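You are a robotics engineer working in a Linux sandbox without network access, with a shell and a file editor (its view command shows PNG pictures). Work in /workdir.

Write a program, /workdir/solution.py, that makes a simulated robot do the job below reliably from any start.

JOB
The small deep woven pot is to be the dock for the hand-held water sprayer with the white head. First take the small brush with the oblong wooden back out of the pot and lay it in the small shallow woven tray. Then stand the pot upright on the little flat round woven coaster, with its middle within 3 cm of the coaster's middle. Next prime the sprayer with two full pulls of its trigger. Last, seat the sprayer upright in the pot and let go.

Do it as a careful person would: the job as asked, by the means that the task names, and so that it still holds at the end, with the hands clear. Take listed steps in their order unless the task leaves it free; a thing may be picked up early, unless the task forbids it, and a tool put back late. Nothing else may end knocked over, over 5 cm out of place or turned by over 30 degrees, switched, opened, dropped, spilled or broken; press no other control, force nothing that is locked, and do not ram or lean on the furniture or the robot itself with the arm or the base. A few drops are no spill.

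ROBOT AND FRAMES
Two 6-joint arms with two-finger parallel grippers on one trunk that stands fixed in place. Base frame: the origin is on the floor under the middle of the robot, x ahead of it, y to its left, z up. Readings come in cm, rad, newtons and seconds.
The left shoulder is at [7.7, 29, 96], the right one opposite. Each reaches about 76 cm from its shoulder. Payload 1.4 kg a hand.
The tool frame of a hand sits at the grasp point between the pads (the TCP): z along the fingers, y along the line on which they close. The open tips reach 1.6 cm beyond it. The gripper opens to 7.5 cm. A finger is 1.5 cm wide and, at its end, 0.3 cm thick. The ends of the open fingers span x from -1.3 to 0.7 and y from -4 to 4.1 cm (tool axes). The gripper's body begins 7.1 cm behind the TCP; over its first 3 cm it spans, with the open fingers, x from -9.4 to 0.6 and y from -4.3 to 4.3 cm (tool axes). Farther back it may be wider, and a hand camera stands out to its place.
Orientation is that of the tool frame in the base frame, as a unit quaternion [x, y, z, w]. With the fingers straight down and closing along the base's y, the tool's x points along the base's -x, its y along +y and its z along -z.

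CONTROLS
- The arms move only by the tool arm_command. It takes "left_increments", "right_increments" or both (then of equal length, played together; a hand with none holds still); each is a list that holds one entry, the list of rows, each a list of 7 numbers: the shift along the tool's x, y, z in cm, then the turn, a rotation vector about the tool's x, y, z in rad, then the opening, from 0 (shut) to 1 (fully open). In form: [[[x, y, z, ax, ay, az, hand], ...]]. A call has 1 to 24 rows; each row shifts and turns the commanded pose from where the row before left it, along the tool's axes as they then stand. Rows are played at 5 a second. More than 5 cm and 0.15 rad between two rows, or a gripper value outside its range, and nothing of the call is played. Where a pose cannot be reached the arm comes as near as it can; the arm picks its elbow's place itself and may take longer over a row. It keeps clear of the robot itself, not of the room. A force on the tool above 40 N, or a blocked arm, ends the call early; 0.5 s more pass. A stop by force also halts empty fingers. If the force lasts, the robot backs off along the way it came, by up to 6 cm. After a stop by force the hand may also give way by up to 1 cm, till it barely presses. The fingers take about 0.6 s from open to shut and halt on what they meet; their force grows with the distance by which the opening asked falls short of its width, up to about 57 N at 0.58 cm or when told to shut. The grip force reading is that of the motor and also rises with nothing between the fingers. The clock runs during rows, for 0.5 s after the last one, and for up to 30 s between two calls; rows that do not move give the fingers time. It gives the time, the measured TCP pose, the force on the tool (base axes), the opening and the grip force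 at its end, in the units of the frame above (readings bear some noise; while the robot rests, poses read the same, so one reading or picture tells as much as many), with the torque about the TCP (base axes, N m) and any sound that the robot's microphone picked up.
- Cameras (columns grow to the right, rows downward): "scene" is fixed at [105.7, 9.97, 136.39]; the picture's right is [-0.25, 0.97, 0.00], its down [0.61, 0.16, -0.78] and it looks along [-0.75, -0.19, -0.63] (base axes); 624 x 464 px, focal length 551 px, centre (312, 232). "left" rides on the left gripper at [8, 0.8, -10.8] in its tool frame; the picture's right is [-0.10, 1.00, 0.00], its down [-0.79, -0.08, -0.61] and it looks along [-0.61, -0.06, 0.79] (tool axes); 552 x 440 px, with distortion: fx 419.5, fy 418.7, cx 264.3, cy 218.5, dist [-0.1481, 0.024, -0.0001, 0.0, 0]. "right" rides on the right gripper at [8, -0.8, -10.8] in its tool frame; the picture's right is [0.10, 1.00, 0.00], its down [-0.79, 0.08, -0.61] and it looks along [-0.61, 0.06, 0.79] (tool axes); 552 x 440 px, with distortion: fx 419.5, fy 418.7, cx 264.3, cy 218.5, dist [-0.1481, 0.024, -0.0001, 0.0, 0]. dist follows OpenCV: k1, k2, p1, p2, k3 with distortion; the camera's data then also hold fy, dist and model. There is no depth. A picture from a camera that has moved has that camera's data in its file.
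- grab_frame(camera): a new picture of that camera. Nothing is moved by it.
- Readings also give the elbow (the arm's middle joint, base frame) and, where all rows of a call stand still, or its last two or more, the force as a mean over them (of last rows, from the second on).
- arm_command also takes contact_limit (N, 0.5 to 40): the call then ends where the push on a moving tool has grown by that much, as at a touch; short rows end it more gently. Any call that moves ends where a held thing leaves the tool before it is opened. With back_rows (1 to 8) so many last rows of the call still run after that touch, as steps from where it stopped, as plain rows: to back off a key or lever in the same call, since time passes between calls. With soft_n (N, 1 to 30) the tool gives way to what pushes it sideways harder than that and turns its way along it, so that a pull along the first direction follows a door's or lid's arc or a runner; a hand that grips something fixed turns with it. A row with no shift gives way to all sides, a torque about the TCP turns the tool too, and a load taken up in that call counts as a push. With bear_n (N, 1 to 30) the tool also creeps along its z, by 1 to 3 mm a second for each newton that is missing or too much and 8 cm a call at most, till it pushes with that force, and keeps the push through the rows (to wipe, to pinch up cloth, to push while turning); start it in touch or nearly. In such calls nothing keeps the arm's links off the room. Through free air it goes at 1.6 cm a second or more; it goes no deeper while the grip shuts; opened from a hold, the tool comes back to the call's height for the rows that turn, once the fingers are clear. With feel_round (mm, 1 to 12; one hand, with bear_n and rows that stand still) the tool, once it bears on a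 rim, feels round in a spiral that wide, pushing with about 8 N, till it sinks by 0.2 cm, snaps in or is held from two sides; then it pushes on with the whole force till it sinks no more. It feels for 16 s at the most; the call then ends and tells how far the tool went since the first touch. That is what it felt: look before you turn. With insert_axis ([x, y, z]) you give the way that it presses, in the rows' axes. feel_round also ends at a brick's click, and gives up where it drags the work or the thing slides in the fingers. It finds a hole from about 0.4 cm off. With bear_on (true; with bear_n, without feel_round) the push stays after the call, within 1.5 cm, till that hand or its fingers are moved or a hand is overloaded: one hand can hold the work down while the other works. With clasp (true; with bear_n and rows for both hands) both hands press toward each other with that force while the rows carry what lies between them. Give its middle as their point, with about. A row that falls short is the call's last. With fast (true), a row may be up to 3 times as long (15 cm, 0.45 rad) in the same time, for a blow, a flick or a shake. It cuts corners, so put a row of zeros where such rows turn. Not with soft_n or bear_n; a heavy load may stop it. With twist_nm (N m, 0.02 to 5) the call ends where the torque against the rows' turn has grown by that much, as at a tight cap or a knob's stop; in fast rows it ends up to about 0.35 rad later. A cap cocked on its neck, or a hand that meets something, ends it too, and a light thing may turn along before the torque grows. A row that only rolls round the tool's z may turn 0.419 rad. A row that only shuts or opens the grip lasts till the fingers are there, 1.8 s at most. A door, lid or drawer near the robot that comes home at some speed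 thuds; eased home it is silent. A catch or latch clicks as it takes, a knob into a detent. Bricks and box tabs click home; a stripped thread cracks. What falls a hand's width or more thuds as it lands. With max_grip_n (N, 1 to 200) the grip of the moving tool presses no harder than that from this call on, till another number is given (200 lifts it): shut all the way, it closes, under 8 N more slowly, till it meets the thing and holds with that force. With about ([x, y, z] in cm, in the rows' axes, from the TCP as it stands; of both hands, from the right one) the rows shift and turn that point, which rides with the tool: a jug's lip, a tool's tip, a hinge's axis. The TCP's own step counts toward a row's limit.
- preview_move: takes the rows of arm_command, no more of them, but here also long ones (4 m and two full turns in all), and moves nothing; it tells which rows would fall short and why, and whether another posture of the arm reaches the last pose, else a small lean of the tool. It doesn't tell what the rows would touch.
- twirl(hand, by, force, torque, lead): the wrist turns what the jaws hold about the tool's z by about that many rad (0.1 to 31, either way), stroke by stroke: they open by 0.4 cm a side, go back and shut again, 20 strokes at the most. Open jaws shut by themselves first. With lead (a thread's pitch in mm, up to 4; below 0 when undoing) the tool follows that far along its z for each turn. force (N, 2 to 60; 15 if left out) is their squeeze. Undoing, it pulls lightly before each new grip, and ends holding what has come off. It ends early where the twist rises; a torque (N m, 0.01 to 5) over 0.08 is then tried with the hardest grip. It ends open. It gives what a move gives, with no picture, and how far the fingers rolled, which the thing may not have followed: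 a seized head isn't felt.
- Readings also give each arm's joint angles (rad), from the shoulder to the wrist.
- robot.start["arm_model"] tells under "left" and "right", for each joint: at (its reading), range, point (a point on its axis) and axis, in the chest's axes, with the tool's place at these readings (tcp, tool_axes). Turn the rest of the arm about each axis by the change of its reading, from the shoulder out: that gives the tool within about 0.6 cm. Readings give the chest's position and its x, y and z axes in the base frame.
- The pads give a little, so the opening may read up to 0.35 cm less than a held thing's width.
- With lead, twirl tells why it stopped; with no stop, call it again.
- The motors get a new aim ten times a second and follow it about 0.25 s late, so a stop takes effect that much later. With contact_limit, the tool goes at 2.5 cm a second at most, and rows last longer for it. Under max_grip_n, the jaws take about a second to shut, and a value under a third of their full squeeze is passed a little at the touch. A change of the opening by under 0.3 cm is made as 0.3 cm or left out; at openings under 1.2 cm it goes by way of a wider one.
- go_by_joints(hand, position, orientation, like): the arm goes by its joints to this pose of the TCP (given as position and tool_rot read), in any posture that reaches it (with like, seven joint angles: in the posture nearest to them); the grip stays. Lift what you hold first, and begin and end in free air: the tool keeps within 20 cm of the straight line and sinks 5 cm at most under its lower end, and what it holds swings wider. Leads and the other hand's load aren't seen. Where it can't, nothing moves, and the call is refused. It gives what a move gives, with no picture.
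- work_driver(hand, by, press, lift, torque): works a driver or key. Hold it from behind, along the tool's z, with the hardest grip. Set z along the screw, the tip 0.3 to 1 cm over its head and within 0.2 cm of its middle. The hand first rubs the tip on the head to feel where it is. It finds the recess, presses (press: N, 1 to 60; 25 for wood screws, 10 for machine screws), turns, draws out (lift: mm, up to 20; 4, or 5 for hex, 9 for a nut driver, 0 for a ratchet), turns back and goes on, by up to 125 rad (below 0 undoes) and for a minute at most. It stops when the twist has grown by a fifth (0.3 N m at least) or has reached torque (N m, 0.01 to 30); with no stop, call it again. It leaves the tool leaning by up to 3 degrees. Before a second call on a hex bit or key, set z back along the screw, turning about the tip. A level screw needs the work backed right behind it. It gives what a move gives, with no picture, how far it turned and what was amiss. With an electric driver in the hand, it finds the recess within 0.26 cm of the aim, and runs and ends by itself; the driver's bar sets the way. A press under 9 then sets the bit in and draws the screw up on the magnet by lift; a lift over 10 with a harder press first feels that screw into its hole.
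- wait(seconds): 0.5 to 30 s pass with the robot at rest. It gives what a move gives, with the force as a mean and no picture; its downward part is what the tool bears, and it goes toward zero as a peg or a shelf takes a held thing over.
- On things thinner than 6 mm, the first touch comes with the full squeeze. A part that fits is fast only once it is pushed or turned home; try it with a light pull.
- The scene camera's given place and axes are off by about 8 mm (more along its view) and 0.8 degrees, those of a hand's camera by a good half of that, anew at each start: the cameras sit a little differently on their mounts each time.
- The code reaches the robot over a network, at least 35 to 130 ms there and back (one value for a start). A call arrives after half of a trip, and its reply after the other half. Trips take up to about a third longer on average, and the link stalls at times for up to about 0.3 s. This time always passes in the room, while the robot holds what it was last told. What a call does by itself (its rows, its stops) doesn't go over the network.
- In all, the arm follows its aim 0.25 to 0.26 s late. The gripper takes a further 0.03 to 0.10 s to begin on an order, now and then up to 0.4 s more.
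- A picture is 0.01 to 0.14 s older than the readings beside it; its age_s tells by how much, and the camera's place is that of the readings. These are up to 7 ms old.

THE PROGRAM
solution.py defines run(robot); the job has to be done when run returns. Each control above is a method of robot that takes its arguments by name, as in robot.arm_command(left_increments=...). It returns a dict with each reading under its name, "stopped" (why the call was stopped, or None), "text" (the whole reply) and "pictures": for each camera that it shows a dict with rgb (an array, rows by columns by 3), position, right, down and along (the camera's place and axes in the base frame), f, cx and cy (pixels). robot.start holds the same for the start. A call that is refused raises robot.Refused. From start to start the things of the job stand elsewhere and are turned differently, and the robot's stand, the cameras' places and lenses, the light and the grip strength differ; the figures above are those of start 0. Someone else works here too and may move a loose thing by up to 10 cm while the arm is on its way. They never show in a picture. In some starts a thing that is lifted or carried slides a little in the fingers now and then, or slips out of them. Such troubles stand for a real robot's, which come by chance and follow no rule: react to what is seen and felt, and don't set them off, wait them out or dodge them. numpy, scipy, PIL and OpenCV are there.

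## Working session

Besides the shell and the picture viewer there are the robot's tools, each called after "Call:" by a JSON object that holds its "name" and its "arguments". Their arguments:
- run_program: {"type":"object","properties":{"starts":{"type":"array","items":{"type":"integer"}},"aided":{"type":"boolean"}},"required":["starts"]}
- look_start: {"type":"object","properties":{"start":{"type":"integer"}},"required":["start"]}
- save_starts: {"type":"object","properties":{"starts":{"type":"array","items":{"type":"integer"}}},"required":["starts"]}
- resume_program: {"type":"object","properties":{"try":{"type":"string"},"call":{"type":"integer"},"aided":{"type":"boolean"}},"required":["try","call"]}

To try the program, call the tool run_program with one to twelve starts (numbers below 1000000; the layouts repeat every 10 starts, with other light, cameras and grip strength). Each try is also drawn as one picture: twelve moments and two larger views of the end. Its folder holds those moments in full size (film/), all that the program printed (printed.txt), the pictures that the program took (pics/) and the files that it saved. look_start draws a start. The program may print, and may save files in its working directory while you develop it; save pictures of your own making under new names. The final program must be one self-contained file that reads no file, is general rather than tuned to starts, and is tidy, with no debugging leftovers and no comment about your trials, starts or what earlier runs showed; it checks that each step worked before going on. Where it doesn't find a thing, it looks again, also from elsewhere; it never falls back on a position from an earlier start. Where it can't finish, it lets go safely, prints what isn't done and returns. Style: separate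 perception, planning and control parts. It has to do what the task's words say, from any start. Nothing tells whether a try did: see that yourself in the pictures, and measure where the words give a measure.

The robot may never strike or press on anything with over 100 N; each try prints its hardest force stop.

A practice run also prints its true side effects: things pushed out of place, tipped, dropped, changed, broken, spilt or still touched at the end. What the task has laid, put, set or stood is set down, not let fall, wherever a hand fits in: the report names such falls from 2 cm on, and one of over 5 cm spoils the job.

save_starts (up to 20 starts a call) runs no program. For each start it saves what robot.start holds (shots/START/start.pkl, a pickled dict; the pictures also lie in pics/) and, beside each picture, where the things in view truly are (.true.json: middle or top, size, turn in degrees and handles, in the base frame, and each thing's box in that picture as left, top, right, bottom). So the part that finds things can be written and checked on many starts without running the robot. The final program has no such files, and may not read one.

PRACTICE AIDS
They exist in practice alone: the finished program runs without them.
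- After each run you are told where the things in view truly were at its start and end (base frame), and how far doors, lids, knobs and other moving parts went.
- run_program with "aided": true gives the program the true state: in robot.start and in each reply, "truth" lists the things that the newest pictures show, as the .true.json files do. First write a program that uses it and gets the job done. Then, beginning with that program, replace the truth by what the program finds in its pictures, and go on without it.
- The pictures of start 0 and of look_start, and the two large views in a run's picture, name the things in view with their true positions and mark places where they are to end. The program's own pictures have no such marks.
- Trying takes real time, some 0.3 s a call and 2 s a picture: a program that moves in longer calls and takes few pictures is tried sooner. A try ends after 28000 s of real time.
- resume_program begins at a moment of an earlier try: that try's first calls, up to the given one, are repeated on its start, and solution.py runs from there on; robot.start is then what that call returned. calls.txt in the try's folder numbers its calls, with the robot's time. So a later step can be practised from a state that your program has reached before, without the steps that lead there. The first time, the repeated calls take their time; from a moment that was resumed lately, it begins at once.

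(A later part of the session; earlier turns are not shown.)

```bash
cd /workdir/dev; cat src/b_picture.py src/e_kin.py
```

```text
# ======================================================================================
# Perception
# ======================================================================================

def disc(size):
    size = max(3, int(size) | 1)
    return cv2.getStructuringElement(cv2.MORPH_ELLIPSE, (size, size))


def blurred(image, sigma):
    return cv2.GaussianBlur(image, (0, 0), sigma)


def lookup(image, pixels):
    """Interpolated values of an image at these pixels; zero outside of it."""
    flat = np.clip(pixels, -9, 9999).reshape(-1, pixels.shape[-2], 2).astype(np.float32)
    rows = [cv2.remap(image, flat[i:i + 30000], None, cv2.INTER_LINEAR)
            for i in range(0, len(flat), 30000)]
    return np.vstack(rows).reshape(pixels.shape[:-1])


class Picture:
    """One picture with its lens, and the cues by which the things show in it."""

    def __init__(self, camera, data):
        self.camera, self.rgb = camera, data["rgb"].astype(np.float32)
        self.focal = np.array([data["f"], data.get("fy", data["f"])])
        self.centre = np.array([data["cx"], data["cy"]]) - 0.5
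        self.radial = data.get("dist", (0, 0))[:2]
        axes = np.array([data["right"], data["down"], data["along"]]).T
        self.given_pose = pose(data["position"], Rotation.from_matrix(axes).as_matrix())
        self.cues = {}

    def project(self, points):
        """Pixels of points in the camera's frame."""
        flat = points[..., :2] / np.maximum(points[..., 2:], 0.5)
        r2 = np.minimum((flat ** 2).sum(-1, keepdims=True), 1.2)
        return flat * (1 + self.radial[0] * r2 + self.radial[1] * r2 ** 2) * self.focal + self.centre

    def scale(self, points):
        """Pixels per cm at points in the camera's frame."""
        return self.focal[0] / np.maximum(points[..., 2], 4.0)

    def cover(self, solids):
        """Mask of the pixels that these convex solids cover (points in the camera's frame)."""
        mask = np.zeros(self.rgb.shape[:2], np.uint8)
        for points in solids:
            if points[:, 2].max() > 1:
                hull = cv2.convexHull(np.round(self.project(points)).astype(np.int32))
                cv2.fillConvexPoly(mask, hull, 1)
        return mask

    def cue(self, kind, scale):
        """Map from 0 to 1 of how much each pixel looks like this kind, at about this scale."""
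        scale = 1.3 ** round(np.log(scale) / np.log(1.3)) if kind in ("weave", "wood") else 0
        if (kind, scale) not in self.cues:
            self.cues[kind, scale] = np.clip(getattr(self, "_" + kind)(scale), 0, 1).astype(np.float32)
        return self.cues[kind, scale]

    def _weave(self, scale):
        grey = np.log(blurred(self.rgb.mean(2), max(0.5, 0.04 * scale)) + 8)
        kernel = disc(max(7, 0.8 * scale))
        ripple = (cv2.morphologyEx(grey, cv2.MORPH_CLOSE, kernel)
                  - cv2.morphologyEx(grey, cv2.MORPH_OPEN, kernel))
        return (ripple - 0.12) / 0.35

    def _wood(self, scale):
        colour = np.log(blurred(self.rgb, max(0.7, 0.04 * scale)) + 15)
        red, yellow = (tint - np.median(tint) for tint in (colour[..., 0] - colour[..., 1], colour[..., 1] - colour[..., 2]))
        warm = np.minimum((red - 0.06) / 0.08, (0.7 - yellow) / 0.15).clip(0, 1) * (1 - self.cue("weave", scale))
        light = np.exp(colour[..., 0])
        brightest = cv2.dilate(cv2.morphologyEx(warm * light, cv2.MORPH_OPEN, disc(0.7 * scale)), np.ones((int(4 * scale),) * 2))
        warm *= ((light / (brightest + 1) - 0.35) / 0.2).clip(0, 1)
        return cv2.morphologyEx(warm, cv2.MORPH_OPEN, disc(0.7 * scale))

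    def _blue(self, _):
        colour = blurred(self.rgb, 0.6)
        colour = colour / np.median(colour.reshape(-1, 3) / (colour.mean(2).reshape(-1, 1) + 1), axis=0)
        return ((colour[..., 2] - colour[..., 0]) / (colour[..., 2] + 15) - 0.15) / 0.3

    def _dark(self, _):
        return (5.5 - np.log(blurred(self.rgb[..., 0], 0.6) + 8)) / 3


def outline(pixels, count):
    """Evenly spaced samples on the convex outline of projected points (many sets at once).

    Gives the two point indices between which each sample lies, its share of the way from the
    first to the second, its pixel and the outward normal.
    """
    angles = np.linspace(0, 2 * np.pi, count, endpoint=False) + 0.01
    corners = np.argmax(pixels @ np.array([np.cos(angles), np.sin(angles)]), axis=-2)
    starts = np.take_along_axis(pixels, corners[..., None], -2)
    steps = np.roll(starts, -1, -2) - starts
    lengths = np.linalg.norm(steps, axis=-1) + 1e-9
    ends = np.cumsum(lengths, -1)
    way = (np.arange(count) + 0.5) / count * ends[..., -1:]
    side = (way[..., None] > ends[..., None, :]).sum(-1)
    first, second, length, end = (np.take_along_axis(a, side, -1)
                                  for a in (corners, np.roll(corners, -1, -1), lengths, ends))
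    start, step = (np.take_along_axis(a, side[..., None], -2) for a in (starts, steps))
    share = 1 - (end - way) / length
    normal = step[..., ::-1] * (1, -1) / length[..., None]
    return first, second, share, start + share[..., None] * step, normal


# A measurement of a small step away from a pose, as information matrix and vector; how many
# points of the outline have an edge in the picture, and their share of those in view.
Match = namedtuple("Match", "matrix vector count share")
SCATTER = np.random.default_rng(0).normal(size=(900, 6)) * np.repeat([0, 0.15, 0.4, 1, 1.4], [1, 99, 200, 400, 200])[:, None]


class Sighting:
    """Matches the parts of one thing against one picture; poses are in the camera's frame."""

    PROBE = {"weave": 0.7, "wood": 0.6, "blue": 0.3, "dark": 0.15}   # cm either side of an outline
    CONTRAST = {"weave": 0.25, "wood": 0.3, "blue": 0.35, "dark": 0.06}
    SEARCH = {"weave": 1.2, "wood": 1.1, "blue": 0.6, "dark": 0.2}   # cm within which edges are sought

    def __init__(self, picture, parts, hidden, near):
        self.picture, self.all_parts = picture, parts
        self.parts = [p for p in parts if p.cue]
        self.kind = self.parts[0].cue
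        self.middle = self.parts[0].points.mean(0)
        self.seen = np.ones(picture.rgb.shape[:2], np.float32) - hidden
        self.cue = picture.cue(self.kind, float(self.scale(near)))

    def scale(self, place):
        return self.picture.scale(apply(place, self.middle[None]))[..., 0]

    def stepped(self, place, steps):
        """The poses after small steps, which turn the thing about the middle of its first part."""
        return place @ pose(self.middle) @ nudge(steps) @ pose(-self.middle)

    def fill(self, places):
        """How much the middle of the first part looks like the thing at each pose; a cheap test."""
        core = self.middle + np.abs(self.parts[0].points - self.middle).max(0)[[1, 1, 2]] * lathe((0.7, 0.3), sides=6)
        return lookup(self.cue * self.seen, self.picture.project(apply(places, core))).mean(-1)

    def score(self, places, parts=None):
        """Contrast across the outline at each pose (to 1), and the share of the outline in view."""
        reach = np.maximum(self.PROBE[self.kind] * self.scale(places), 1.5)[..., None, None]
        contrast, shown = [], []
        for part in self.parts[:parts]:
            *_, pixel, normal = outline(self.picture.project(apply(places, part.points)), 24)
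            inner, outer = pixel - reach * normal, pixel + reach * normal
            seen = lookup(self.seen, inner) * lookup(self.seen, outer)
            contrast.append(seen * (lookup(self.cue, inner) - lookup(self.cue, outer)))
            shown.append(seen)
        weights = np.array([2.0] + [1.0] * (len(shown) - 1))
        return (np.average(np.mean(values, -1), 0, weights) for values in (contrast, shown))

    def edges(self, place, search):
        """Outline points, their normals, their edges in the picture, and how many are in view."""
        scale = float(self.scale(place))
        width = int(max(3, self.PROBE[self.kind] * scale))
        reach = int(max(5, 2 * search * self.SEARCH[self.kind] * scale))
        offsets = 0.5 * (np.arange(-reach - width, reach + width) + 0.5)
        found, in_view = [], 0
        for part in self.parts:
            first, second, share, _, normal = outline(self.picture.project(apply(place, part.points)), 60)
            points = part.points[first] + share[:, None] * (part.points[second] - part.points[first])
            pixel = self.picture.project(apply(place, points))
            probes = pixel[:, None] + offsets[:, None] * normal[:, None]
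            sums = np.pad(np.cumsum(lookup(self.cue, probes), 1), ((0, 0), (1, 0)))
            step = (2 * sums[:, width:-width] - sums[:, :-2 * width] - sums[:, 2 * width:]) / width
            best = np.argmax(step - 0.05 * np.linspace(-1, 1, 2 * reach + 1) ** 2, axis=1)
            edge = pixel + 0.5 * (best - reach)[:, None] * normal
            across = np.array([-0.5, 0, 0.5])[:, None] * width * normal[:, None]
            sharp = (step.max(1) > self.CONTRAST[self.kind]) & (best > 0) & (best < 2 * reach)
            clear = [lookup(self.seen, at[:, None] + across).min(1) > 0.9 for at in (pixel, edge)]
            shown = clear[0] & (clear[1] | ~sharp) & ~self.screened(part, place, points)
            good = shown & sharp
            found.append((points[good], normal[good], edge[good]))
            in_view += shown.sum()
        return *(np.vstack(column) for column in zip(*found)), in_view

    def screened(self, part, place, points):
        """Which points of a part lie behind, or at the joint with, another part of the thing."""
        eye = inv(place)[:3, 3]
        rays = (eye - points) / np.linalg.norm(eye - points, axis=1, keepdims=True)
        way = points[:, None] + np.arange(0, 8, 0.5)[:, None] * rays[:, None]
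        result = np.zeros(len(points), bool)
        for other in self.all_parts:
            if other is not part:
                faces = ConvexHull(other.points).equations
                result |= ((way @ faces[:, :3].T + faces[:, 3]).max(-1) < 0.08).any(1)
        return result

    def guess(self, place, covariance):
        """The likely step away from a pose after which the outline has the most contrast."""
        root, best = np.linalg.cholesky(covariance), np.zeros(6)
        for draws in (SCATTER, 0.25 * SCATTER[::3]):
            draws = best + draws
            score, _ = self.score(self.stepped(place, draws @ root.T))
            best = draws[np.argmax(score - 0.004 * (draws ** 2).sum(1))]
        return root @ best

    def fit(self, place, covariance):
        """Measures the step from a pose to where the picture shows the thing; None if it doesn't."""
        step, prior = self.guess(place, covariance), inv(4 * covariance)
        noise = 0.7 + {"weave": 0.07, "wood": 0.09}.get(self.kind, 0.01) * float(self.scale(place))
        trials = np.vstack([np.zeros(6), 1e-4 * np.eye(6)])
        for search in (1.0, 0.8, 0.6, 0.5):
            points, normal, edge, in_view = self.edges(self.stepped(place, step), search)
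            if len(points) < 8:
                return None
            for _ in range(3):
                misses = ((edge - self.picture.project(apply(self.stepped(place, step + trials), points))) * normal).sum(-1)
                miss, slope = misses[0], (misses[0] - misses[1:]).T / 1e-4
                spread = max(noise, 1.5 * np.median(np.abs(miss)))
                weight = 0.2 / noise ** 2 / (1 + (miss / spread) ** 2) ** 2
                matrix, vector = slope.T @ (weight[:, None] * slope), slope.T @ (weight * (miss + slope @ step))
                step = np.linalg.solve(prior + matrix, vector)
        count = (np.abs(miss) < 2.7 * noise).sum()
        return Match(matrix, vector, count, count / in_view)


# ======================================================================================
# Planning
# ======================================================================================

class Kinematics:
    """Closed-form model of one arm, measured off the robot's own arm model.

    A posture holds the arm's bearing, its shoulder, elbow and wrist angles, and the hand's
    swing and roll.
    """

    # Balls (x, y, z, radius) in the tool frame that enclose a finger, and the hand behind it.
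    FINGER = ((0, 0.1, 1.2, 0.45), (-0.1, 0.3, -0.7, 0.6), (-1.5, 0.3, -0.7, 0.6), (-0.2, 0.6, -2.8, 0.8),
              (-1.7, 0.6, -2.8, 0.8), (-3.2, 0.6, -2.8, 0.8), (-0.7, 1.0, -5.2, 1.4), (-4.5, 1.0, -5.2, 1.4))
    HAND = np.array([(x, y, -8.8, 2.6) for x in (-1.0, -4.4, -7.6) for y in (-4.4, 0, 4.4)]
                    + [(-4.4, 0, z, 3.6) for z in (-12.5, -16, -19.5)]
                    + [(1.5, 0, -12.3, 1.5), (5.0, 0, -12.1, 1.5), (8.7, 0.7, -11.8, 1.4), (8.7, -0.7, -11.8, 1.4)])

    def __init__(self, model, chest):
        joints = [i for i, axis in enumerate(model["axis"]) if np.any(axis)]
        at, ranges, point, axis = (np.array(model[key])[joints] for key in ("at", "range", "point", "axis"))
        ahead = np.cross(axis[1], UP)
        wrist = point[5] + axis[5] * ((point[4] - point[5]) @ axis[5])
        chain = np.array([complex(p[2], (p - point[0]) @ ahead) for p in (*point[1:4], wrist)])
        self.base = np.array([*point[0][:2], 0]) + chest
        self.shoulder, self.links = chain[0], np.abs(np.diff(chain))
        self.wrist = np.array(model["tool_axes"]) @ (wrist - model["tcp"])
        self.straight = at[2] - np.diff(np.angle(np.diff(chain)))[0]
        half = np.diff(ranges)[:, 0] / 2
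        self.limits = np.array([(-1.6, 1.6), ranges[1], (self.straight, ranges[2, 1]), ranges[3],
                                (-half[4], half[4]), (-half[5], half[5])])

    def bearing(self, place):
        return np.arctan2(place[..., 1, 3] - self.base[1], place[..., 0, 3] - self.base[0])

    def joints(self, posture):
        """Shoulder, elbow and the two wrist points."""
        slopes = np.cumsum(posture[..., 1:4], -1) - (0, self.straight, 0)
        chain = np.cumsum(self.links * np.exp(1j * slopes), -1)
        chain = self.shoulder + np.concatenate([0 * chain[..., :1], chain], -1)
        bearing = posture[..., :1]
        return self.base + np.stack([chain.imag * np.cos(bearing), chain.imag * np.sin(bearing), chain.real], -1)

    def tool(self, posture):
        rotation = (turn("z", posture[..., 0]) @ turn("y", posture[..., 1:4].sum(-1))
                    @ turn("x", posture[..., 4]) @ turn("z", posture[..., 5]))
        return pose(self.joints(posture)[..., 3, :] - rotation @ self.wrist, rotation)

    def posture(self, tool):
        """The posture for a tool pose, and its slack: about how many cm are left to any limit."""
        wrist = apply(tool, self.wrist[None])[..., 0, :] - self.base
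        bearing = np.arctan2(wrist[..., 1], wrist[..., 0])
        m = turn("z", -bearing) @ tool[..., :3, :3]
        slope = wrapped(np.arctan2(m[..., 0, 2], m[..., 2, 2]) - 2) + 2
        upper, fore, last = self.links
        span = (wrist[..., 2] + 1j * np.hypot(wrist[..., 0], wrist[..., 1])
                - self.shoulder - last * np.exp(1j * slope))
        bend = np.arccos(np.clip((np.abs(span) ** 2 - upper ** 2 - fore ** 2) / (2 * upper * fore), -1, 1))
        lean = np.angle(span) - np.angle(upper + fore * np.exp(1j * bend))
        posture = np.stack([bearing, lean, bend + self.straight, slope - lean - bend - self.straight,
                            -np.arcsin(np.clip(m[..., 1, 2], -1, 1)), np.arctan2(m[..., 1, 0], m[..., 1, 1])], -1)
        room = 15 * np.minimum(posture - self.limits[:, 0], self.limits[:, 1] - posture)
        return posture, np.minimum(room.min(-1), upper + fore - np.abs(span))

    def balls(self, posture, opening):
        """Centres and radii of balls that enclose fingers, hand and arm, in this order."""
        fingers = [(x, side * (opening / 2 + y), z, radius) for side in (-1, 1) for x, y, z, radius in self.FINGER]
        hand = np.vstack([fingers, self.HAND])
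        joints = self.joints(posture)
        shares = np.array([0, 0.25, 0.5, 0.75])[:, None, None]
        arm = joints[..., None, :3, :] * (1 - shares) + joints[..., None, 1:, :] * shares
        arm = arm.reshape(posture.shape[:-1] + (12, 3))
        return (np.concatenate([apply(self.tool(posture), hand[:, :3]), arm], -2),
                np.concatenate([hand[:, 3], np.full(12, 4.2)]))
```

```bash
cd /workdir/dev; cat src/d_world.py
```

```text
class World:
    """Where the things and the hands truly are: one Kalman filter over all pictures.

    Beside the things' poses it keeps the errors of the scene camera, of each hand camera's mount,
    of each arm's joint readings, and a rest of each hand's error that drifts as the arm moves.
    """

    SPREAD = {"scene": [0.9, 0.9, 1.4] + 3 * [0.8 * DEG], "mount": 3 * [0.45] + 3 * [0.45 * DEG],
              "joints": DEG * np.array([1.5, 2.5, 3.5, 5.0, 2.5, 3.5]), "drift": 3 * [0.35] + 3 * [0.7 * DEG],
              "upright": [1, 1, 0.03, 0.004, 0.004, 0.15], "tumbled": [1, 1, 0.3, 0.08, 0.08, 0.15],
              "held": [0.4, 0.15, 0.4, 0.03, 0.07, 0.04]}

    def __init__(self, start):
        keys = [("scene", None), *itertools.product(("mount", "joints", "drift"), HANDS), *SHAPES]
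        self.slot = {key: np.arange(6 * i, 6 * i + 6) for i, key in enumerate(keys)}
        self.numbers = np.zeros(6 * len(keys))
        self.covariance = np.diag(np.concatenate([self.SPREAD.get(key[0], np.zeros(6)) for key in keys]) ** 2)
        self.arms = {h: Kinematics(start["arm_model"][h], np.array(start["chest position"])) for h in HANDS}
        self.anchor, self.held, self.read, self.opening, self.posture, self.mount = {}, {}, {}, {}, {}, {}
        self.parts, self.lost, self.fallen = dict(SHAPES), set(SHAPES), set()
        self.take_readings(start)
        for hand in HANDS:
            self.mount[hand] = inv(self.read[hand]) @ Picture(hand, start["pictures"][hand]).given_pose
            # The joints' errors turn the hand, but before the shoulder they hardly shift the fingertips.
            posture = self.arms[hand].posture(pose(self.arms[hand].base + (28, 0, -8), aimed(0, 0.25)))[0]
            slope = self.slope(lambda numbers: self.hand_error(hand, posture, numbers))
            self.update(slope, Match(np.diag([5.0, 5, 5, 0, 0, 0]), np.zeros(6), 0, 0), np.zeros((6, 6)))

    # ---- the filter ----

    def slope(self, pose_of):
        """How a pose that is a function of the numbers changes with each of them."""
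        return six_of(inv(pose_of(self.numbers)) @ pose_of(self.numbers + 1e-5 * np.eye(len(self.numbers)))).T / 1e-5

    def update(self, slope, match, bias):
        """Takes in a measurement with this covariance of its bias, unless it is too far off."""
        spread = np.eye(6) + match.matrix @ (slope @ self.covariance @ slope.T + bias)
        if match.vector @ np.linalg.solve(spread @ match.matrix + 1e-6 * np.eye(6), match.vector) > 25:
            return False
        gain = self.covariance @ slope.T @ inv(spread)
        self.numbers = self.numbers + gain @ match.vector
        covariance = self.covariance - gain @ match.matrix @ slope @ self.covariance
        self.covariance = (covariance + covariance.T) / 2
        return True

    def loosen(self, key, spread, keep=1.0):
        """Keeps this share of what is known about one slot, and adds this much doubt."""
        slot = self.slot[key]
        self.numbers[slot] *= keep
        self.covariance[slot] *= keep
        self.covariance[:, slot] *= keep
        self.covariance[slot, slot] += np.square(spread) * (1, 1, 1, 1, 1, key not in ROUND or key in self.held.values())

    def own(self, key, numbers):
        return (self.numbers if numbers is None else numbers)[..., self.slot[key]]

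    def snapshot(self):
        return self.numbers.copy(), self.covariance.copy(), dict(self.anchor), dict(self.parts)

    def restore(self, snapshot):
        self.numbers, self.covariance, self.anchor, self.parts = snapshot

    # ---- the robot ----

    def take_readings(self, reply):
        for hand in HANDS:
            self.read[hand] = pose(reply[hand + "_position"], Rotation.from_quat(reply[hand + "_tool_rot"]).as_matrix())
            self.opening[hand] = reply[hand + "_opening"]
            posture = self.arms[hand].posture(self.read[hand])[0]
            change = np.linalg.norm(posture - self.posture.get(hand, posture))
            keep = np.exp(-change / 1.5 - min(change, 0.03))
            self.posture[hand] = posture
            self.loosen(("drift", hand), np.sqrt(1 - keep ** 2) * np.array(self.SPREAD["drift"]), keep)

    def hand_error(self, hand, posture, numbers=None):
        """Takes the tool frame as it is read in this posture to the true one."""
        arm = self.arms[hand]
        return (inv(arm.tool(posture)) @ arm.tool(posture + self.own(("joints", hand), numbers))
                @ nudge(self.own(("drift", hand), numbers)))

    def tool(self, hand, numbers=None):
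        return self.read[hand] @ self.hand_error(hand, self.posture[hand], numbers)

    def as_read(self, hand, tools):
        """What the readings are with the hand truly at these poses."""
        posture = self.arms[hand].posture(tools)[0] - self.own(("joints", hand), None)
        return tools @ inv(self.hand_error(hand, posture))

    def balls(self, hand, posture, opening):
        return self.arms[hand].balls(posture + self.own(("joints", hand), None), opening)

    def lens(self, hand, numbers=None):
        """The hand camera in the tool frame."""
        return self.mount[hand] @ nudge(self.own(("mount", hand), numbers))

    def eye(self, picture, numbers=None):
        if picture.camera == "scene":
            return picture.given_pose @ nudge(self.own(("scene", None), numbers))
        return self.tool(picture.camera, numbers) @ self.lens(picture.camera, numbers)

    # ---- the things ----

    def standing(self):
        """The things that have been found and are in no hand."""
        return [name for name in SHAPES if name in self.anchor and name not in self.held.values()]

    def place(self, name, numbers=None):
        step = nudge(self.own(name, numbers))
        for hand, load in self.held.items():
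            if load == name:
                return self.tool(hand, numbers) @ step @ self.anchor[name]
        return self.anchor[name] @ step

    def base_of(self, name):
        """The thing that this one stands in or on, if any."""
        bases = [base for base in RESTS_ON.get(name, ()) if base in self.standing()]
        return next((base for base in bases if gap(self.place(name), self.place(base)) < 6), None)

    def grounded(self, name, places):
        """These poses of a thing, raised or lowered until it rests on the table or on a base."""
        floor = TABLE_Z
        for base in set(RESTS_ON.get(name, ())) & set(self.standing()):
            floor = np.where(gap(places, self.place(base)) < 6, self.place(base)[2, 3] + FLOOR, floor)
        lowest = (places[..., 2, :3] @ POINTS[name].T).min(-1) + places[..., 2, 3]
        return shifted(places, (floor - lowest)[..., None] * UP)

    def expect(self, name, place, spread=1.0):
        """A thing rests about here, give or take so many cm."""
        upright = lean_of(place) < 10 * DEG
        if upright:
            place = pose(place[:3, 3], turn("z", yaw_of(place)))
        self.anchor[name] = self.grounded(name, place)
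        doubt = np.array(self.SPREAD["upright" if upright else "tumbled"])
        self.loosen(name, doubt * (spread, spread, 1, 1, 1, 1), keep=0.0)

    def take(self, hand, name, tool_in_thing):
        self.held[hand], self.anchor[name] = name, inv(tool_in_thing)
        self.loosen(name, self.SPREAD["held"], keep=0.0)
        self.fallen.discard(name)

    def slide(self, hand):
        """The load has slid down between the fingers, at most to the ground."""
        name = self.held[hand]
        place = self.place(name)
        drop = np.clip((place - self.grounded(name, place))[2, 3], 0, 3.5)
        self.anchor[name] = inv(self.tool(hand)) @ shifted(place, -drop * UP)
        self.loosen(name, 3 * np.array(self.SPREAD["held"]), keep=0.0)

    def lose(self, name):
        """It is no longer known where a thing is, or whether it is upright."""
        self.lost.add(name)
        self.fallen.add(name)

    def release(self, hand):
        name = self.held[hand]
        place = self.place(name)
        del self.held[hand]
        self.expect(name, pose(place[:3, 3], turn("z", yaw_of(place))))


class Eyes:
    """Takes pictures and brings the world up to date with them."""

    ORDER = ("sprayer", "tray", "pot", "coaster", "brush")
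    AREA = ((24, 86), (-46, 46))

    def __init__(self, robot, world):
        self.robot, self.world = robot, world
        self.finger_views = dict.fromkeys(HANDS, 0)

    def look(self, *cameras):
        return self.study([Picture(c, self.robot.grab_frame(camera=c)["pictures"][c]) for c in cameras])

    def study(self, pictures):
        """Tells for each thing which cameras saw it.

        Lost things are sought anew. So are, with the scene camera's help, things that are missing
        from their place, and bases whose place is hidden: they may have been moved meanwhile.
        """
        world, seen, missed = self.world, {name: set() for name in SHAPES}, set()
        names = [name for name in SHAPES if name not in world.lost]
        for name in world.held.values():
            world.loosen(name, 0.5 * np.array(world.SPREAD["held"]))
        for picture in pictures:
            camera = picture.camera
            if camera in HANDS and camera not in world.held and self.finger_views[camera] < 3:
                self.finger_views[camera] += self.see_fingers(picture)
            matches = {name: self.track(picture, name) for name in names}
            if camera in HANDS and not any(matches.values()) and any(seen[n] and matches[n] is False for n in names):
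                world.loosen(("drift", camera), 3 * np.array(world.SPREAD["drift"]))
                matches.update({name: self.track(picture, name) for name in names if seen[name]})
            for name, match in matches.items():
                if match:
                    seen[name].add(camera)
                elif (match is False or name in ROUND) and name in world.standing() and pictures[0].camera == "scene":
                    missed.add(name)
        for name in self.ORDER:
            if name in world.lost or (name in missed and not seen[name]):
                seen[name] = self.relocate(pictures, name)
        return seen

    # ---- what a picture can show ----

    def hidden(self, picture, name):
        """Pixels in which the robot or another thing may hide this thing."""
        world, eye = self.world, self.world.eye(picture)
        to_camera, mask = inv(eye), np.zeros(picture.rgb.shape[:2], np.uint8)
        own = apply(world.place(name), SHAPES[name][0].points) if name in world.anchor else np.array([[999, 0, TABLE_Z]])
        distance = np.linalg.norm(own - eye[:3, 3], axis=1).max()
        for hand in HANDS:
            if hand == picture.camera:
                mask |= self.own_fingers(picture)
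                continue
            centres, radii = world.balls(hand, world.posture[hand], world.opening[hand])
            for centre, radius in zip(apply(to_camera, centres), radii):
                if 6 < centre[2] < distance + 3 and np.abs(centre[:2]).max() < centre[2]:
                    pixel = tuple(int(v) for v in picture.project(centre))
                    cv2.circle(mask, pixel, int((radius + 0.5) * picture.scale(centre)), 1, -1)
        for other in world.anchor.keys() - {name}:
            points, place = apply(world.place(other), POINTS[other]), to_camera @ world.place(other)
            alike = SHAPES[other][0].cue == SHAPES[name][0].cue
            before = (points[:, 2].max() > own[:, 2].min()
                      and gap(eye, world.place(other)) < np.linalg.norm((own - eye[:3, 3])[:, :2], axis=1).max() + 3)
            if (alike or before) and not (other == "coaster" and name in world.anchor and world.base_of(name) == other):
                cover = picture.cover([apply(place, part.points) for part in SHAPES[other]])
                if (name, other) == ("brush", "pot"):
                    cover &= 1 - picture.cover([apply(place, lathe((POT_RADIUS - 0.5, POT_HEIGHT)))])
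                mask |= cv2.dilate(cover, disc(0.8 * picture.scale(place[:3, 3])))
        return mask

    def own_fingers(self, picture):
        solids = [finger(side, self.world.opening[picture.camera], whole=True) for side in (-1, 1)]
        solids.append(box((-9.4, 0.8), (-7, 7), (-7.0, -7.6)))
        return cv2.dilate(picture.cover([apply(inv(self.world.lens(picture.camera)), s) for s in solids]), disc(9))

    def sighting(self, picture, name, parts):
        world = self.world
        near = world.place(name) if name in world.anchor else pose((*np.mean(self.AREA, 1), TABLE_Z))
        return Sighting(picture, parts, self.hidden(picture, name), inv(world.eye(picture)) @ near)

    # ---- following what is known ----

    def measure(self, sighting, place_of, least_share, bias):
        """Fits a shape near its believed pose and, if it matches, takes that into the filter."""
        world = self.world
        slope = world.slope(lambda numbers: place_of(numbers) @ pose(sighting.middle))
        bias = np.diag(np.square(bias * np.array([1, 1, 0.7, 0.15, 0.15, 0.15])))
        match = sighting.fit(place_of(world.numbers), slope @ world.covariance @ slope.T + bias)
        return bool(match and match.count >= 14 and match.share >= least_share and world.update(slope, match, bias)) and match

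    def see_fingers(self, picture):
        """Finds how a camera sits on its mount, from the ends of the open fingers."""
        def place_of(numbers):
            return inv(self.world.lens(picture.camera, numbers))

        parts = [Part("dark", finger(side, self.world.opening[picture.camera])) for side in (-1, 1)]
        parts.append(Part(None, box((-3, 1), (-6, 6), (-0.45, -0.7))))
        return bool(self.measure(Sighting(picture, parts, 0, place_of(None)), place_of, 0.75, 0.02))

    def track(self, picture, name):
        """A match if the picture shows a thing where it is believed, False if not; None if it can't tell."""
        def place_of(numbers):
            return inv(self.world.eye(picture, numbers)) @ self.world.place(name, numbers)

        place, sighting = place_of(None), self.sighting(picture, name, self.world.parts[name])
        _, shown = sighting.score(place)
        if shown < 0.2:
            return None
        self.world.loosen(name, 0.05 * np.array(self.world.SPREAD["upright"]))
        return self.measure(sighting, place_of, 0.6, 0.05 + 2 / sighting.scale(place)) or (False if shown > 0.4 else None)

    # ---- finding what is not ----

    def misfit(self, name, places):
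        """By how many cm a brush in these poses would be in a wall, or lean on nothing."""
        if name != "brush":
            return 0
        core = apply(places, box(np.linspace(-3.1, 3.1, 7), (0,), (1.7,)))
        room = np.min([clearance(core, other, self.world.place(other)).min(-1)
                       for other in self.world.standing() if other != name], axis=0) - 1.7
        return (np.where(lean_of(places) > 10 * DEG, np.abs(room), -room) - 0.35).clip(0, 3)

    def search(self, views, name, attitude):
        """The score and the pose with which a thing in this attitude matches some pictures best."""
        def best(places, count, test, checked=False):
            score = sum(test(sighting, to_camera @ places) for sighting, to_camera in views)
            score = score - checked * 0.3 * self.misfit(name, places)
            order = np.argsort(-score, kind="stable")[:count]
            return places[order], score[order[0]]

        def contrast(sighting, places, parts=None):
            return next(sighting.score(places, parts))

        world, upright, step = self.world, lean_of(attitude) < DEG, 1.0 if name in ROUND else 0.6
        anywhere = name in world.lost and name != "brush" and upright
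        radius = 4 if name == "brush" and name not in world.fallen else 14
        spans = self.AREA if anywhere else [(c - radius, c + radius) for c in world.place(name)[:2, 3]]
        spots = np.stack(np.meshgrid(*(np.arange(a, b, step) for a, b in spans), 0), -1).reshape(-1, 3)
        resting = pose(-(attitude @ views[0][0].middle) * (1, 1, 0), attitude)
        places, _ = best(world.grounded(name, pose(spots) @ resting), 200 if name == "brush" else 3000, Sighting.fill)
        if name == "sprayer":
            places, _ = best(places, 80, lambda *view: contrast(*view, parts=1))
        if name not in ROUND:
            spins = pose(rotation=turn("z", np.arange(0, 360, 10) * DEG))
            places = (places[:, None] @ inv(resting) @ spins @ resting).reshape(-1, 4, 4)
        doubt = step * np.array([0.6, 0.6, 0, 0, 0.15 * (not upright), 0.1 * (name not in ROUND)])
        for share in (1, 0.5):
            places, _ = best(places, 10, contrast, checked=True)
            places = views[0][0].stepped(places[:, None], share * doubt * SCATTER[::12])
            places = world.grounded(name, places.reshape(-1, 4, 4))
        places, score = best(places, 1, contrast, checked=True)
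        return score * (1 if upright else 0.93), places[0]

    def confirm(self, pictures, name, place, parts):
        """The matches of the cameras that show a thing so; one has to be clear, and most must agree."""
        self.world.parts[name] = parts
        self.world.expect(name, place, 3.0)
        matches = {picture.camera: self.track(picture, name) for picture in pictures}
        seen = {camera: match for camera, match in matches.items() if match}
        needed = 20 + 6 * sum(bool(part.cue) for part in parts)
        clear = any(match.share > 0.72 and match.count > needed for match in seen.values())
        return seen if clear and sum(match is False for match in matches.values()) <= len(seen) else {}

    def relocate(self, pictures, name):
        """Seeks a thing anew, in every attitude that it may have; tells which cameras show it."""
        world = self.world
        if name == "brush" and name not in world.anchor:
            if "pot" in world.lost:
                return set()
            world.expect(name, world.place("pot"))
        contents = {other: (world.place(other) - world.place(name))[:3, 3]
                    for other in world.standing() if world.base_of(other) == name}
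        found = []
        for parts, lean in (name in world.fallen and FALLS.get(name)) or [(world.parts[name], 0)]:
            views = [(self.sighting(picture, name, parts), inv(world.eye(picture))) for picture in pictures]
            score, place = self.search(views, name, turn("y", lean))
            before = world.snapshot()
            seen = self.confirm(pictures, name, place, parts)
            if seen:
                found.append((score + sum(match.share - 0.55 for match in seen.values()), set(seen), world.snapshot()))
            world.restore(before)
        if not found:
            return set()
        _, seen, state = max(found, key=lambda option: option[0])
        world.restore(state)
        world.lost.discard(name)
        for other, offset in contents.items():
            world.expect(other, pose(world.place(name)[:3, 3] + offset, world.place(other)[:3, :3]))
        return seen
```

```bash
cd /workdir/dev; cat src/f_plan.py; python hz.py 022 2>&1 | tail -20
```

```text
def aimed(azimuth, tilt):
    """Orientation of a tool with a level closing axis; the tilt counts from straight down."""
    return turn("z", azimuth) @ turn("y", -tilt) @ np.diag([-1.0, 1.0, -1.0])


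# How a thing is taken, in the thing's frame: the tool as it comes, and once the thing has settled
# between the pads; the way out; the opening to come with; the openings that tell of a good hold;
# how awkward the grip is; the force that the fingers are limited to.
Grip = namedtuple("Grip", "tool held way opening widths cost force", defaults=[200])


def way_out(tool, upward):
    way = upward * UP - tool[:3, 2]
    return way / np.linalg.norm(way)


def brush_grips():
    """Across the wooden back, with the wedge of the fingers about upright."""
    for azimuth, tilt, lean in itertools.product((0, 180), range(-50, 71, 10), range(-24, 25, 8)):
        held = pose(2.5 * UP, aimed(azimuth * DEG, tilt * DEG))
        tool = pose(2.5 * UP, turn("x", lean * DEG) @ held[:3, :3])
        yield Grip(tool, held, way_out(tool, 1.2), 6.0, (2.6, 4.4), (lean / 10) ** 2 + ((tilt - 26) / 15) ** 2)


def pot_grips():
    """A pinch of the wall, with one finger inside."""
    for azimuth, side, tilt in itertools.product(range(0, 360, 15), (-1, 1), (25, 35, 45, 53, 60)):
        tool = pose(rotation=turn("z", azimuth * DEG)) @ pose((0.4, side * 5.8, 4.9), aimed(0, tilt * DEG))
        yield Grip(tool, tool, way_out(tool, 0.5), 4.4, (THINNEST, 1.8), ((tilt - 35) / 15) ** 2)


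def sprayer_grips():
    """Low on the collar, clear of the trigger; the tail of the head is above the fingers or between them."""
    for azimuth, tilt in itertools.product(range(-80, 81, 10), (50, 62, 75, 82, 90)):
        if tilt >= 82 or abs(azimuth) <= 10:
            way = -np.array([np.cos(azimuth * DEG), np.sin(azimuth * DEG), 0])
            tool = pose(14.85 * UP + 0.35 * way, aimed(azimuth * DEG, tilt * DEG))
            opening = 6.5 if abs(azimuth) <= 40 else 4.9
            yield Grip(tool, tool, way, opening, (2.9, 4.1), (azimuth / 25) ** 2 + ((tilt - 88) / 12) ** 2, 25)


def trigger_grips():
    """From the side: one finger behind the collar, the other before the trigger."""
    for side, tilt in itertools.product((-1, 1), (78, 84, 90)):
        tool = pose((1.4, -0.4 * side, 14.95), aimed(side * np.pi / 2, tilt * DEG))
        yield Grip(tool, tool, np.array([0, -side, 0]), FULL_OPENING, (3.8, 6.5), ((tilt - 88) / 8) ** 2, 30)


GRIPS = {"brush": list(brush_grips()), "pot": list(pot_grips()), "sprayer": list(sprayer_grips()),
         "trigger": list(trigger_grips())}
STAND_OFF = 9.0
Choice = namedtuple("Choice", "cost hand grip")


class Planner:
    """Chooses hands, grips and ways by reach and by the room left to everything else."""

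    HALF_WIDTH = 54                             # of the space that the arms keep to
    MIDDLE = np.array([50.0, 0.0, TABLE_Z])     # of the space that both hands reach
    TRUNK = (17.5, 87.3)                        # front and top of the plate on which the arms stand
    OVER_TABLE = 4.8                            # so that a load which slides in the fingers drags on nothing

    def __init__(self, world):
        self.world = world
        self.tried = []         # (hand, tool pose) of the grips that did not work out, and of views

    # ---- room and reach ----

    def room(self, hand, postures, opening, taken=None, other_posture=None):
        """Least distance from the arm to anything.

        The fingers may meet a thing that is to be taken, and come close to what that rests on.
        """
        world, other = self.world, other_hand(hand)
        centres, radii = world.balls(hand, postures, opening)
        is_finger = np.arange(len(radii)) < 2 * len(Kinematics.FINGER)
        room = np.minimum(centres[..., 2] - TABLE_Z + 2.5 * is_finger, self.HALF_WIDTH - np.abs(centres[..., 1]))
        room = np.minimum(room, (centres[..., ::2] - self.TRUNK).max(-1))
        # Things that are not part of the job may stand to either side of those that are.
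        sides = [world.place(name)[1, 3] for name in world.standing()] + [-26, 26]
        inside = np.minimum(centres[..., 1] - min(sides), max(sides) - centres[..., 1]) + 14
        room = np.minimum(room, np.maximum(inside, centres[..., 2] - TABLE_Z - 11))
        for name in world.standing():
            distance = clearance(centres, name, world.place(name)) - radii
            if name == taken:
                distance = distance + 99 * is_finger
            elif name in RESTS_ON.get(taken, ()):
                distance = np.where(is_finger, 2 * distance + 1.5, distance)
            room = np.minimum(room, distance + radii)
        posture = world.posture[other] if other_posture is None else other_posture
        for centre, radius in list(zip(*world.balls(other, posture, FULL_OPENING)))[::2]:
            room = np.minimum(room, np.linalg.norm(centres - centre, axis=-1) - radius - 3)
        return (room - radii).min(-1)

    def posture(self, hand, tools):
        return self.world.arms[hand].posture(self.world.as_read(hand, tools))

    def cost(self, hand, tools, opening, taken):
        """How bad each set of tool poses (the last axis) is, with the other hand at rest."""
        postures, slack = self.posture(hand, tools)
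        cost, reached = np.full(slack.shape[:-1], np.inf), slack.min(-1) > 0
        if reached.any():
            rest = self.posture(other_hand(hand), self.rest(other_hand(hand), self.MIDDLE))[0]
            room = self.room(hand, postures[reached], opening, taken, rest).min(-1)
            cost[reached] = (1.5 * (2.5 - slack[reached].min(-1)).clip(0) ** 2 + (3.5 - room).clip(0) ** 2
                             + 0.4 * (postures[reached][..., 4:] ** 2).sum(-1).mean(-1) + np.where(room > 0, 0, np.inf))
        return cost

    # ---- grips and goals ----

    def rest(self, hand, watched):
        """A pose out of the other hand's way, with this point in its camera's view."""
        base = self.world.arms[hand].base
        position = np.array([base[0] + 24, 1.15 * base[1], TABLE_Z + 25])
        ahead = (watched - position)[:2]
        tilt = np.arctan2(np.linalg.norm(ahead) + 12, position[2] + 6 - watched[2]) - 26 * DEG
        azimuth = np.arctan2(ahead[1], ahead[0])
        return pose(position, aimed(np.clip(azimuth, -60 * DEG, 60 * DEG), np.clip(tilt, 10 * DEG, 45 * DEG)))

    def overhead(self, spot):
        """The hand and the pose with which a camera looks down on a spot, each time from elsewhere."""
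        options = []
        for hand in HANDS:
            azimuths = self.world.arms[hand].bearing(pose(spot)) + DEG * np.array([-35, 0, 35])
            azimuths, tilts, distances = box(azimuths, DEG * np.arange(-20, 41, 10), (25, 29)).T
            spots_seen = apply(self.world.lens(hand), distances[:, None] * (0, -0.18, 1))
            tools = pose(spot, aimed(azimuths, tilts)) @ pose(-spots_seen)
            costs = self.cost(hand, tools[:, None], FULL_OPENING, None) + 6 * tilts + self.worn(hand, tools)
            options.append((costs.min(), hand, tools[np.argmin(costs)]))
        cost, hand, tool = min(options, key=lambda option: option[0])
        if np.isinf(cost):
            raise Setback("no camera can look down on that spot")
        self.tried.append((hand, tool))
        return hand, tool

    def worn(self, hand, tools):
        """The cost of poses for being like those that were tried before."""
        return sum(4 * np.exp(-(way_length(tool, tools, 12) / 6) ** 2) for h, tool in self.tried if h == hand)

    def reach_cost(self, hand, name, place, grips, lift):
        """The cost of coming to each grip on a thing at each of these places, and of lifting it."""
        tools = place[..., None, :, :] @ np.array([grip.tool for grip in grips])
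        ways = (place[..., None, :3, :3] @ np.array([grip.way for grip in grips])[..., None])[..., 0]
        keys = [shifted(tools, distance * ways) for distance in (0, 2, 4.5, STAND_OFF)] + [shifted(tools, lift * UP)]
        return self.cost(hand, np.stack(keys, -3), grips[0].opening, name)

    def choices(self, name, grips, lift=0.0):
        """All ways to grip a thing where it is, best first; grips like those that failed come later."""
        place, result = self.world.place(name), []
        tools = place @ np.array([grip.tool for grip in grips])
        for hand in HANDS:
            costs = self.reach_cost(hand, name, place, grips, lift) + [grip.cost for grip in grips]
            costs += self.worn(hand, tools)
            result += [Choice(cost, hand, grip) for cost, grip in zip(costs, grips) if np.isfinite(cost)]
        return sorted(result, key=lambda choice: choice.cost)

    def goals(self, name, base):
        """Poses in which a thing may be put down on a base, and their costs."""
        middle = self.world.place(base)[:3, 3] + FLOOR * UP
        offsets = np.vstack([(0, 0, 0), lathe(*[(r, 0) for r in {"pot": (0.8, 1.6)}.get(name, (0.6,))], sides=8)])
        turns = np.arange(-150, 151, 10) * DEG
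        places = pose((middle + offsets)[:, None], turn("z", yaw_of(self.world.place(name)) + turns))
        return places.reshape(-1, 4, 4), (2.5 * (offsets ** 2).sum(1)[:, None] + 0.6 * turns ** 2).ravel()

    def parking(self, name):
        """Poses in which a thing stands free on the table, handy for what comes next, and their costs."""
        world = self.world
        spots = self.MIDDLE + box(np.arange(-12, 13, 4), np.arange(-20, 21, 4), (0,))
        room = np.min([clearance(spots, other, world.place(other), solid=True) for other in world.standing()], axis=0)
        places = pose(spots[room > 10][:, None], turn("z", np.arange(0, 360, 30) * DEG)).reshape(-1, 4, 4)
        costs = 0.15 * gap(places, pose(self.MIDDLE))
        if name == "sprayer":
            costs += np.min([self.reach_cost(h, name, places, GRIPS["trigger"], 0).min(-1) for h in HANDS], axis=0).clip(0, 20)
        return places, costs

    def best_goal(self, hand, name, grip, goals):
        places, costs = goals
        costs = costs + self.reach_cost(hand, name, places, [grip._replace(tool=grip.held)], self.lift(name))[:, 0]
        return costs.min(initial=np.inf), places[np.argmin(costs)] if len(costs) else None

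    def lift(self, name):
        return POT_HEIGHT + 2 if "pot" in RESTS_ON[name] else self.OVER_TABLE

    def transfer(self, name, goals):
        """The hand and grip with which a thing is best taken to one of these goals, if there are any."""
        best = None
        for choice in self.choices(name, GRIPS[name], self.lift(name)):
            if best is None or choice.cost < best.cost:
                cost = choice.cost + self.best_goal(choice.hand, name, choice.grip, goals)[0]
                if cost < (best.cost if best else np.inf):
                    best = choice._replace(cost=cost)
        return best

    # ---- ways ----

    def transit(self, hand, tool):
        """Tool poses that take an empty hand to a pose by its joints, clear of everything."""
        world, arm = self.world, self.world.arms[hand]

        def detours(end):
            back = -np.array([np.cos(arm.bearing(end)), np.sin(arm.bearing(end)), 0])
            shifts = np.array([up * UP + inward * back for up, inward in ((8, 0), (16, 5), (5, 10), (14, 18))])
            postures = self.posture(hand, shifted(end, shifts))[0].clip(*(arm.limits + (0.1, -0.1)).T)
            return [[]] + [[posture] for posture in postures]

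        start, goal, best = world.posture[hand], self.posture(hand, tool)[0], (np.inf,)
        middles = ([], [self.posture(hand, self.rest(hand, self.MIDDLE))[0]])
        for middle, leave, arrive in itertools.product(middles, detours(world.tool(hand)), detours(tool)):
            knots = np.array([start, *leave, *middle, *arrive, goal])
            way = np.r_[0, np.cumsum(np.linalg.norm(np.diff(knots, axis=0) * (45, 45, 30, 20, 15, 10), axis=1))]
            if way[-1] / 100 < best[0]:
                samples = np.linspace(0, way[-1], int(way[-1] / 2.5) + 2)
                postures = np.stack([np.interp(samples, way, column) for column in knots.T], -1)
                room = self.room(hand, postures, FULL_OPENING)
                wanted = np.minimum(room[0] + 0.15 * samples, room[-1] + 0.15 * samples[::-1]).clip(None, 5)
                lack = (wanted - room).max()
                best = min(best, (way[-1] / 100 + lack, lack, postures), key=lambda option: option[0])
        if best[1] > 3.5:
            raise Setback("there is no free way for the arm")
        return list(arm.tool(best[2][1:]) @ world.hand_error(hand, best[2][1:]))

    def heights(self, name, places):
        """How far each pose of a load on its way has to be raised to clear the table and all things."""
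        lifts = np.arange(-8, 26, 0.5)
        points = apply(places, POINTS[name][::3] if len(POINTS[name]) > 60 else POINTS[name])
        points = points + lifts[:, None, None, None] * UP
        free = points[..., 2].min(-1) > TABLE_Z + self.OVER_TABLE - 0.3
        for other in self.world.standing():
            room = clearance(points, other, self.world.place(other), solid=True).min(-1)
            ends = room[lifts == 0][0, [0, -1]]
            free &= room > min([2.2, *ends[ends > 0.7] - 0.2])
        return lifts[len(lifts) - np.argmin(np.vstack([free[::-1], 0 * free[:1]]), axis=0).clip(1)]

    def carry(self, hand, goal):
        """Tool poses that take the load straight up, and then over and down to just above a goal."""
        world, name = self.world, self.world.held[hand]
        start, end = world.tool(hand), goal @ inv(world.place(name)) @ world.tool(hand)
        shares = np.linspace(0, 1, int(way_length(start, end, 8) / 1.5) + 6)[:, None]
        across = np.cross(UP, (end - start)[:3, 3])
        rotations = start[:3, :3] @ rotation_of(shares * vector_of(start[:3, :3].T @ end[:3, :3]))
        best = (np.inf, None)
        for bow in (0, -0.2, 0.2, -0.45, 0.45, -0.8, 0.8):
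            if 2 * abs(bow) + 0.3 * (max(start[2, 3], end[2, 3]) - TABLE_Z) > best[0]:
                break
            spots = start[:3, 3] + shares * (end - start)[:3, 3] + bow * 2 * shares * (1 - shares) * across
            needed = spots[:, 2] + self.heights(name, pose(spots, rotations) @ inv(end) @ goal)
            for extra, steep in itertools.product((0, 4, 10), (True, False)):
                heights = needed + extra * (4 * shares * (1 - shares))[:, 0] ** 0.5
                heights = np.maximum.accumulate(heights[::-1])[::-1] if steep else heights
                spots[:, 2] = (heights - 1.5 * np.linalg.norm(spots[:, None, :2] - spots[:, :2], axis=-1)).max(1)
                postures, slack = self.posture(hand, pose(spots, rotations))
                room = self.room(hand, postures, world.opening[hand]).min()
                cost = (0.3 * (spots[:, 2].max() - TABLE_Z) + 2 * abs(bow) + (not steep)
                        + max(0, 3 - room) ** 2 + max(0, 1 - slack.min()) ** 2)
                if room > 0 and slack.min() > -1.5 and cost < best[0]:
                    best = (cost, list(pose(spots, rotations)))
        if best[1] is None:
            raise Setback(f"there is no free way for the {name}")
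        return best[1]
022_start211 130 calls
022_start212 131 calls
022_start213 140 calls 
   55 pot in hand [ 0.9  0.1 -0.2] tilt 5->5 o0.55 foot 74.0 
   59 pot in hand [ 1.7 -0.2 -0.1] tilt 5->6 o0.55 foot 74.3 
   60 pot in hand [-2.3  0.2 -0.3] tilt 6->7 o0.55 foot 74.2 
   112 stopped in row 5 (right hand): the arm was blocked; the commanded pose 
   117 stopped in row 6 (right hand): the arm was blocked; the commanded pose 
   121 stopped in row 3 (right hand): the arm was blocked; the commanded pose 
   122 stopped in row 4 (right hand): the arm was blocked; the commanded pose
022_start216 136 calls 
   25 brush in hand [ 0.1 -0.3 -0.2] tilt 0->8 o3.53 foot 76.5
022_start217 142 calls 
   58 pot in hand [1.6 0.4 0.1] tilt 7->7 o0.5 foot 73.3 
   63 pot in hand [-1.7 -0.4 -0.4] tilt 4->4 o0.5 foot 74.7 
   69 pot in hand [-1.4 -0.4  0.1] tilt 5->5 o0.5 foot 72.1
022_start226 135 calls
022_start227 133 calls 
   57 pot in hand [-0.7 -0.1 -0. ] tilt 2->2 o0.57 foot 76.5 
   61 pot in hand [0.8 0.  0. ] tilt 2->2 o0.57 foot 72.4
```

```bash
cd /workdir; ls; d=$(ls -d */022_start213 2>/dev/null || find . -name '022_start213' -maxdepth 3); echo $d; cat $d/printed.txt | tail -20; sed -n 105,130p $d/calls.txt | cut -c1-260
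```

```text
dev
pics
runs
shots
solution.py
start0
view
runs/022_start213
The job is done.
105 150.0 s grab_frame
106 152.9 s arm_command
107 155.1 s arm_command
108 156.9 s arm_command
109 158.3 s arm_command
110 160.1 s arm_command
111 161.7 s arm_command
112 163.8 s arm_command
113 163.8 s grab_frame
114 164.0 s grab_frame
115 164.1 s grab_frame
116 168.6 s arm_command
117 170.9 s arm_command
118 170.9 s grab_frame
119 171.1 s grab_frame
120 171.2 s grab_frame
121 176.0 s arm_command
122 177.9 s arm_command
123 179.3 s arm_command
124 181.3 s arm_command
125 182.5 s arm_command
126 183.5 s arm_command
127 184.2 s arm_command
128 185.8 s arm_command
129 187.2 s arm_command
130 188.6 s arm_command
```

```bash
cd /workdir/dev; python hz.py 022 2>&1 | head -50; cat devtail.py; cat q1.py
```

```text
022_start204 133 calls
022_start205 137 calls
022_start208 135 calls
022_start209 152 calls 
   106 stopped in row 7 (right hand): the held thing left the tool; the comma 
   106 sprayer in hand [ 2.7 -0.3 -0.5] tilt 0->8 o3.1 foot 71.9 
   109 sprayer (was held) moved [ 0.4 -1.2 -0.3] since 108 tilt 9->0 yaw -83.0->-84.0 hand 12
022_start210 131 calls
022_start211 130 calls
022_start212 131 calls
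022_start213 140 calls 
   55 pot in hand [ 0.9  0.1 -0.2] tilt 5->5 o0.55 foot 74.0 
   59 pot in hand [ 1.7 -0.2 -0.1] tilt 5->6 o0.55 foot 74.3 
   60 pot in hand [-2.3  0.2 -0.3] tilt 6->7 o0.55 foot 74.2 
   112 stopped in row 5 (right hand): the arm was blocked; the commanded pose 
   117 stopped in row 6 (right hand): the arm was blocked; the commanded pose 
   121 stopped in row 3 (right hand): the arm was blocked; the commanded pose 
   122 stopped in row 4 (right hand): the arm was blocked; the commanded pose
022_start216 136 calls 
   25 brush in hand [ 0.1 -0.3 -0.2] tilt 0->8 o3.53 foot 76.5
022_start217 142 calls 
   58 pot in hand [1.6 0.4 0.1] tilt 7->7 o0.5 foot 73.3 
   63 pot in hand [-1.7 -0.4 -0.4] tilt 4->4 o0.5 foot 74.7 
   69 pot in hand [-1.4 -0.4  0.1] tilt 5->5 o0.5 foot 72.1
022_start226 135 calls
022_start227 133 calls 
   57 pot in hand [-0.7 -0.1 -0. ] tilt 2->2 o0.57 foot 76.5 
   61 pot in hand [0.8 0.  0. ] tilt 2->2 o0.57 foot 72.4


# ---- development only ----
import pickle as _pk, time as _tm, traceback as _tb
_N={'small bristle brush':'brush','small woven tray':'tray','woven pot':'pot','woven coaster':'coaster','water sprayer':'sprayer'}
class _Rec:
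    def __init__(s,robot): s._r=robot; s.start=robot.start; s.Refused=robot.Refused; s.log=[('start',{},s._pack(robot.start))]
    def _pack(s,r):
        r=dict(r); r['pictures']={c:{**p,'rgb':cv2.imencode('.png',np.ascontiguousarray(p['rgb']))[1]} for c,p in (r.get('pictures') or {}).items()}; return r
    def __getattr__(s,n):
        def f(**k):
            _hook(s.job,n,k)
            try: r=getattr(s._r,n)(**k)
            except s.Refused as e: s.log.append((n,k,{'refused':str(e)})); raise
            s.log.append((n,k,s._pack(r))); return r
        return f
def run(robot):
    rec=_Rec(robot)
    rec.job=Job(rec)
    try: rec.job.run()
    except Exception: _tb.print_exc()
    finally: _pk.dump(rec.log,open('log.pkl','wb'))

_MODE="@MODE@"
_S={}
def _hook(job,n,k):
    w=job.world
    if 'rng' not in _S:
        _S['rng']=r=np.random.default_rng(int(abs(w.read['left'][0,3]*977+w.read['right'][1,3]*7919)*100))
        _S['slip']={m:int(r.integers(0,{'brush':6,'pot':5,'sprayer':6}[m])) for m in ('brush','pot','sprayer') if m in _MODE}
        _S['move']={i:(m,r.uniform(4,10),r.uniform(0,6.28)) for i,m in zip((int(r.integers(2,30)),int(r.integers(2,30)),int(r.integers(35,60)),int(r.integers(70,110))),(str(r.choice(['pot','tray'])),'tray',str(r.choice(['pot','coaster'])),str(r.choice(['sprayer','sprayer','pot']))))} if 'move' in _MODE else {}
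        _S['i']=0
    r=_S['rng']; _S['i']+=1
    if n!='arm_command': return
    for i in [i for i in _S['move'] if i<=_S['i']]:
        m,d,a=_S['move'].pop(i)
        if m in w.standing() and not job.exits and not any(gap(w.tool(h),w.place(m))<18 for h in HANDS):
            for o in [m]+[o for o in w.standing() if w.base_of(o)==m or o==w.base_of(m)]: w.anchor[o]=shifted(w.anchor[o],(d*np.cos(a),d*np.sin(a),0))
            print('[belief of',m,'shifted',round(d),'at call',_S['i'],']')
    for h in list(job.hands.widths):
        m=w.held[h]; rows=k.get(h+'_increments',[[]])[0]
        if m in _S['slip'] and len(rows)>3 and 'max_grip_n' not in k:
            _S['slip'][m]-=1
            if _S['slip'][m]<0:
                del _S['slip'][m]; j=int(r.integers(0,len(rows)-1))
                for row in rows[j:j+4]: row[6]=(w.opening[h]+.55)/7.5
                print('[made',m,'slip at call',_S['i'],']')
from lib import *
L=load(sys.argv[1]); lo,hi=int(sys.argv[2]),int(sys.argv[3]); nm=sys.argv[4] if len(sys.argv)>4 else 'sprayer'
for i in range(lo,min(hi+1,len(L))):
    n,k,r=L[i]
    if 'left_position' not in r: continue
    h='left' if 'left_increments' in k else 'right' if 'right_increments' in k else None
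    s=f"{i} {n[:4]} t{r['clock']:.1f}"
    if h: s+=f" {h[0]} {np.round(r[h+'_position'],1)} o{r[h+'_opening']:.2f} g{r[h+'_finger_force']:.1f} Fz{r[h+'_ft_force'][2]:.1f} {r.get('heard','')}"
    for t in r.get('truth') or []:
        if NAMES.get(t['name'])in nm.split(',') and 'centre' in t: s+=f" | {NAMES[t['name']][:3]} {np.round(t['centre'],1)} foot {t['foot_top_z'][0]} tilt {t.get('tilt')} yaw {t['yaw']}"
    print(s)
```

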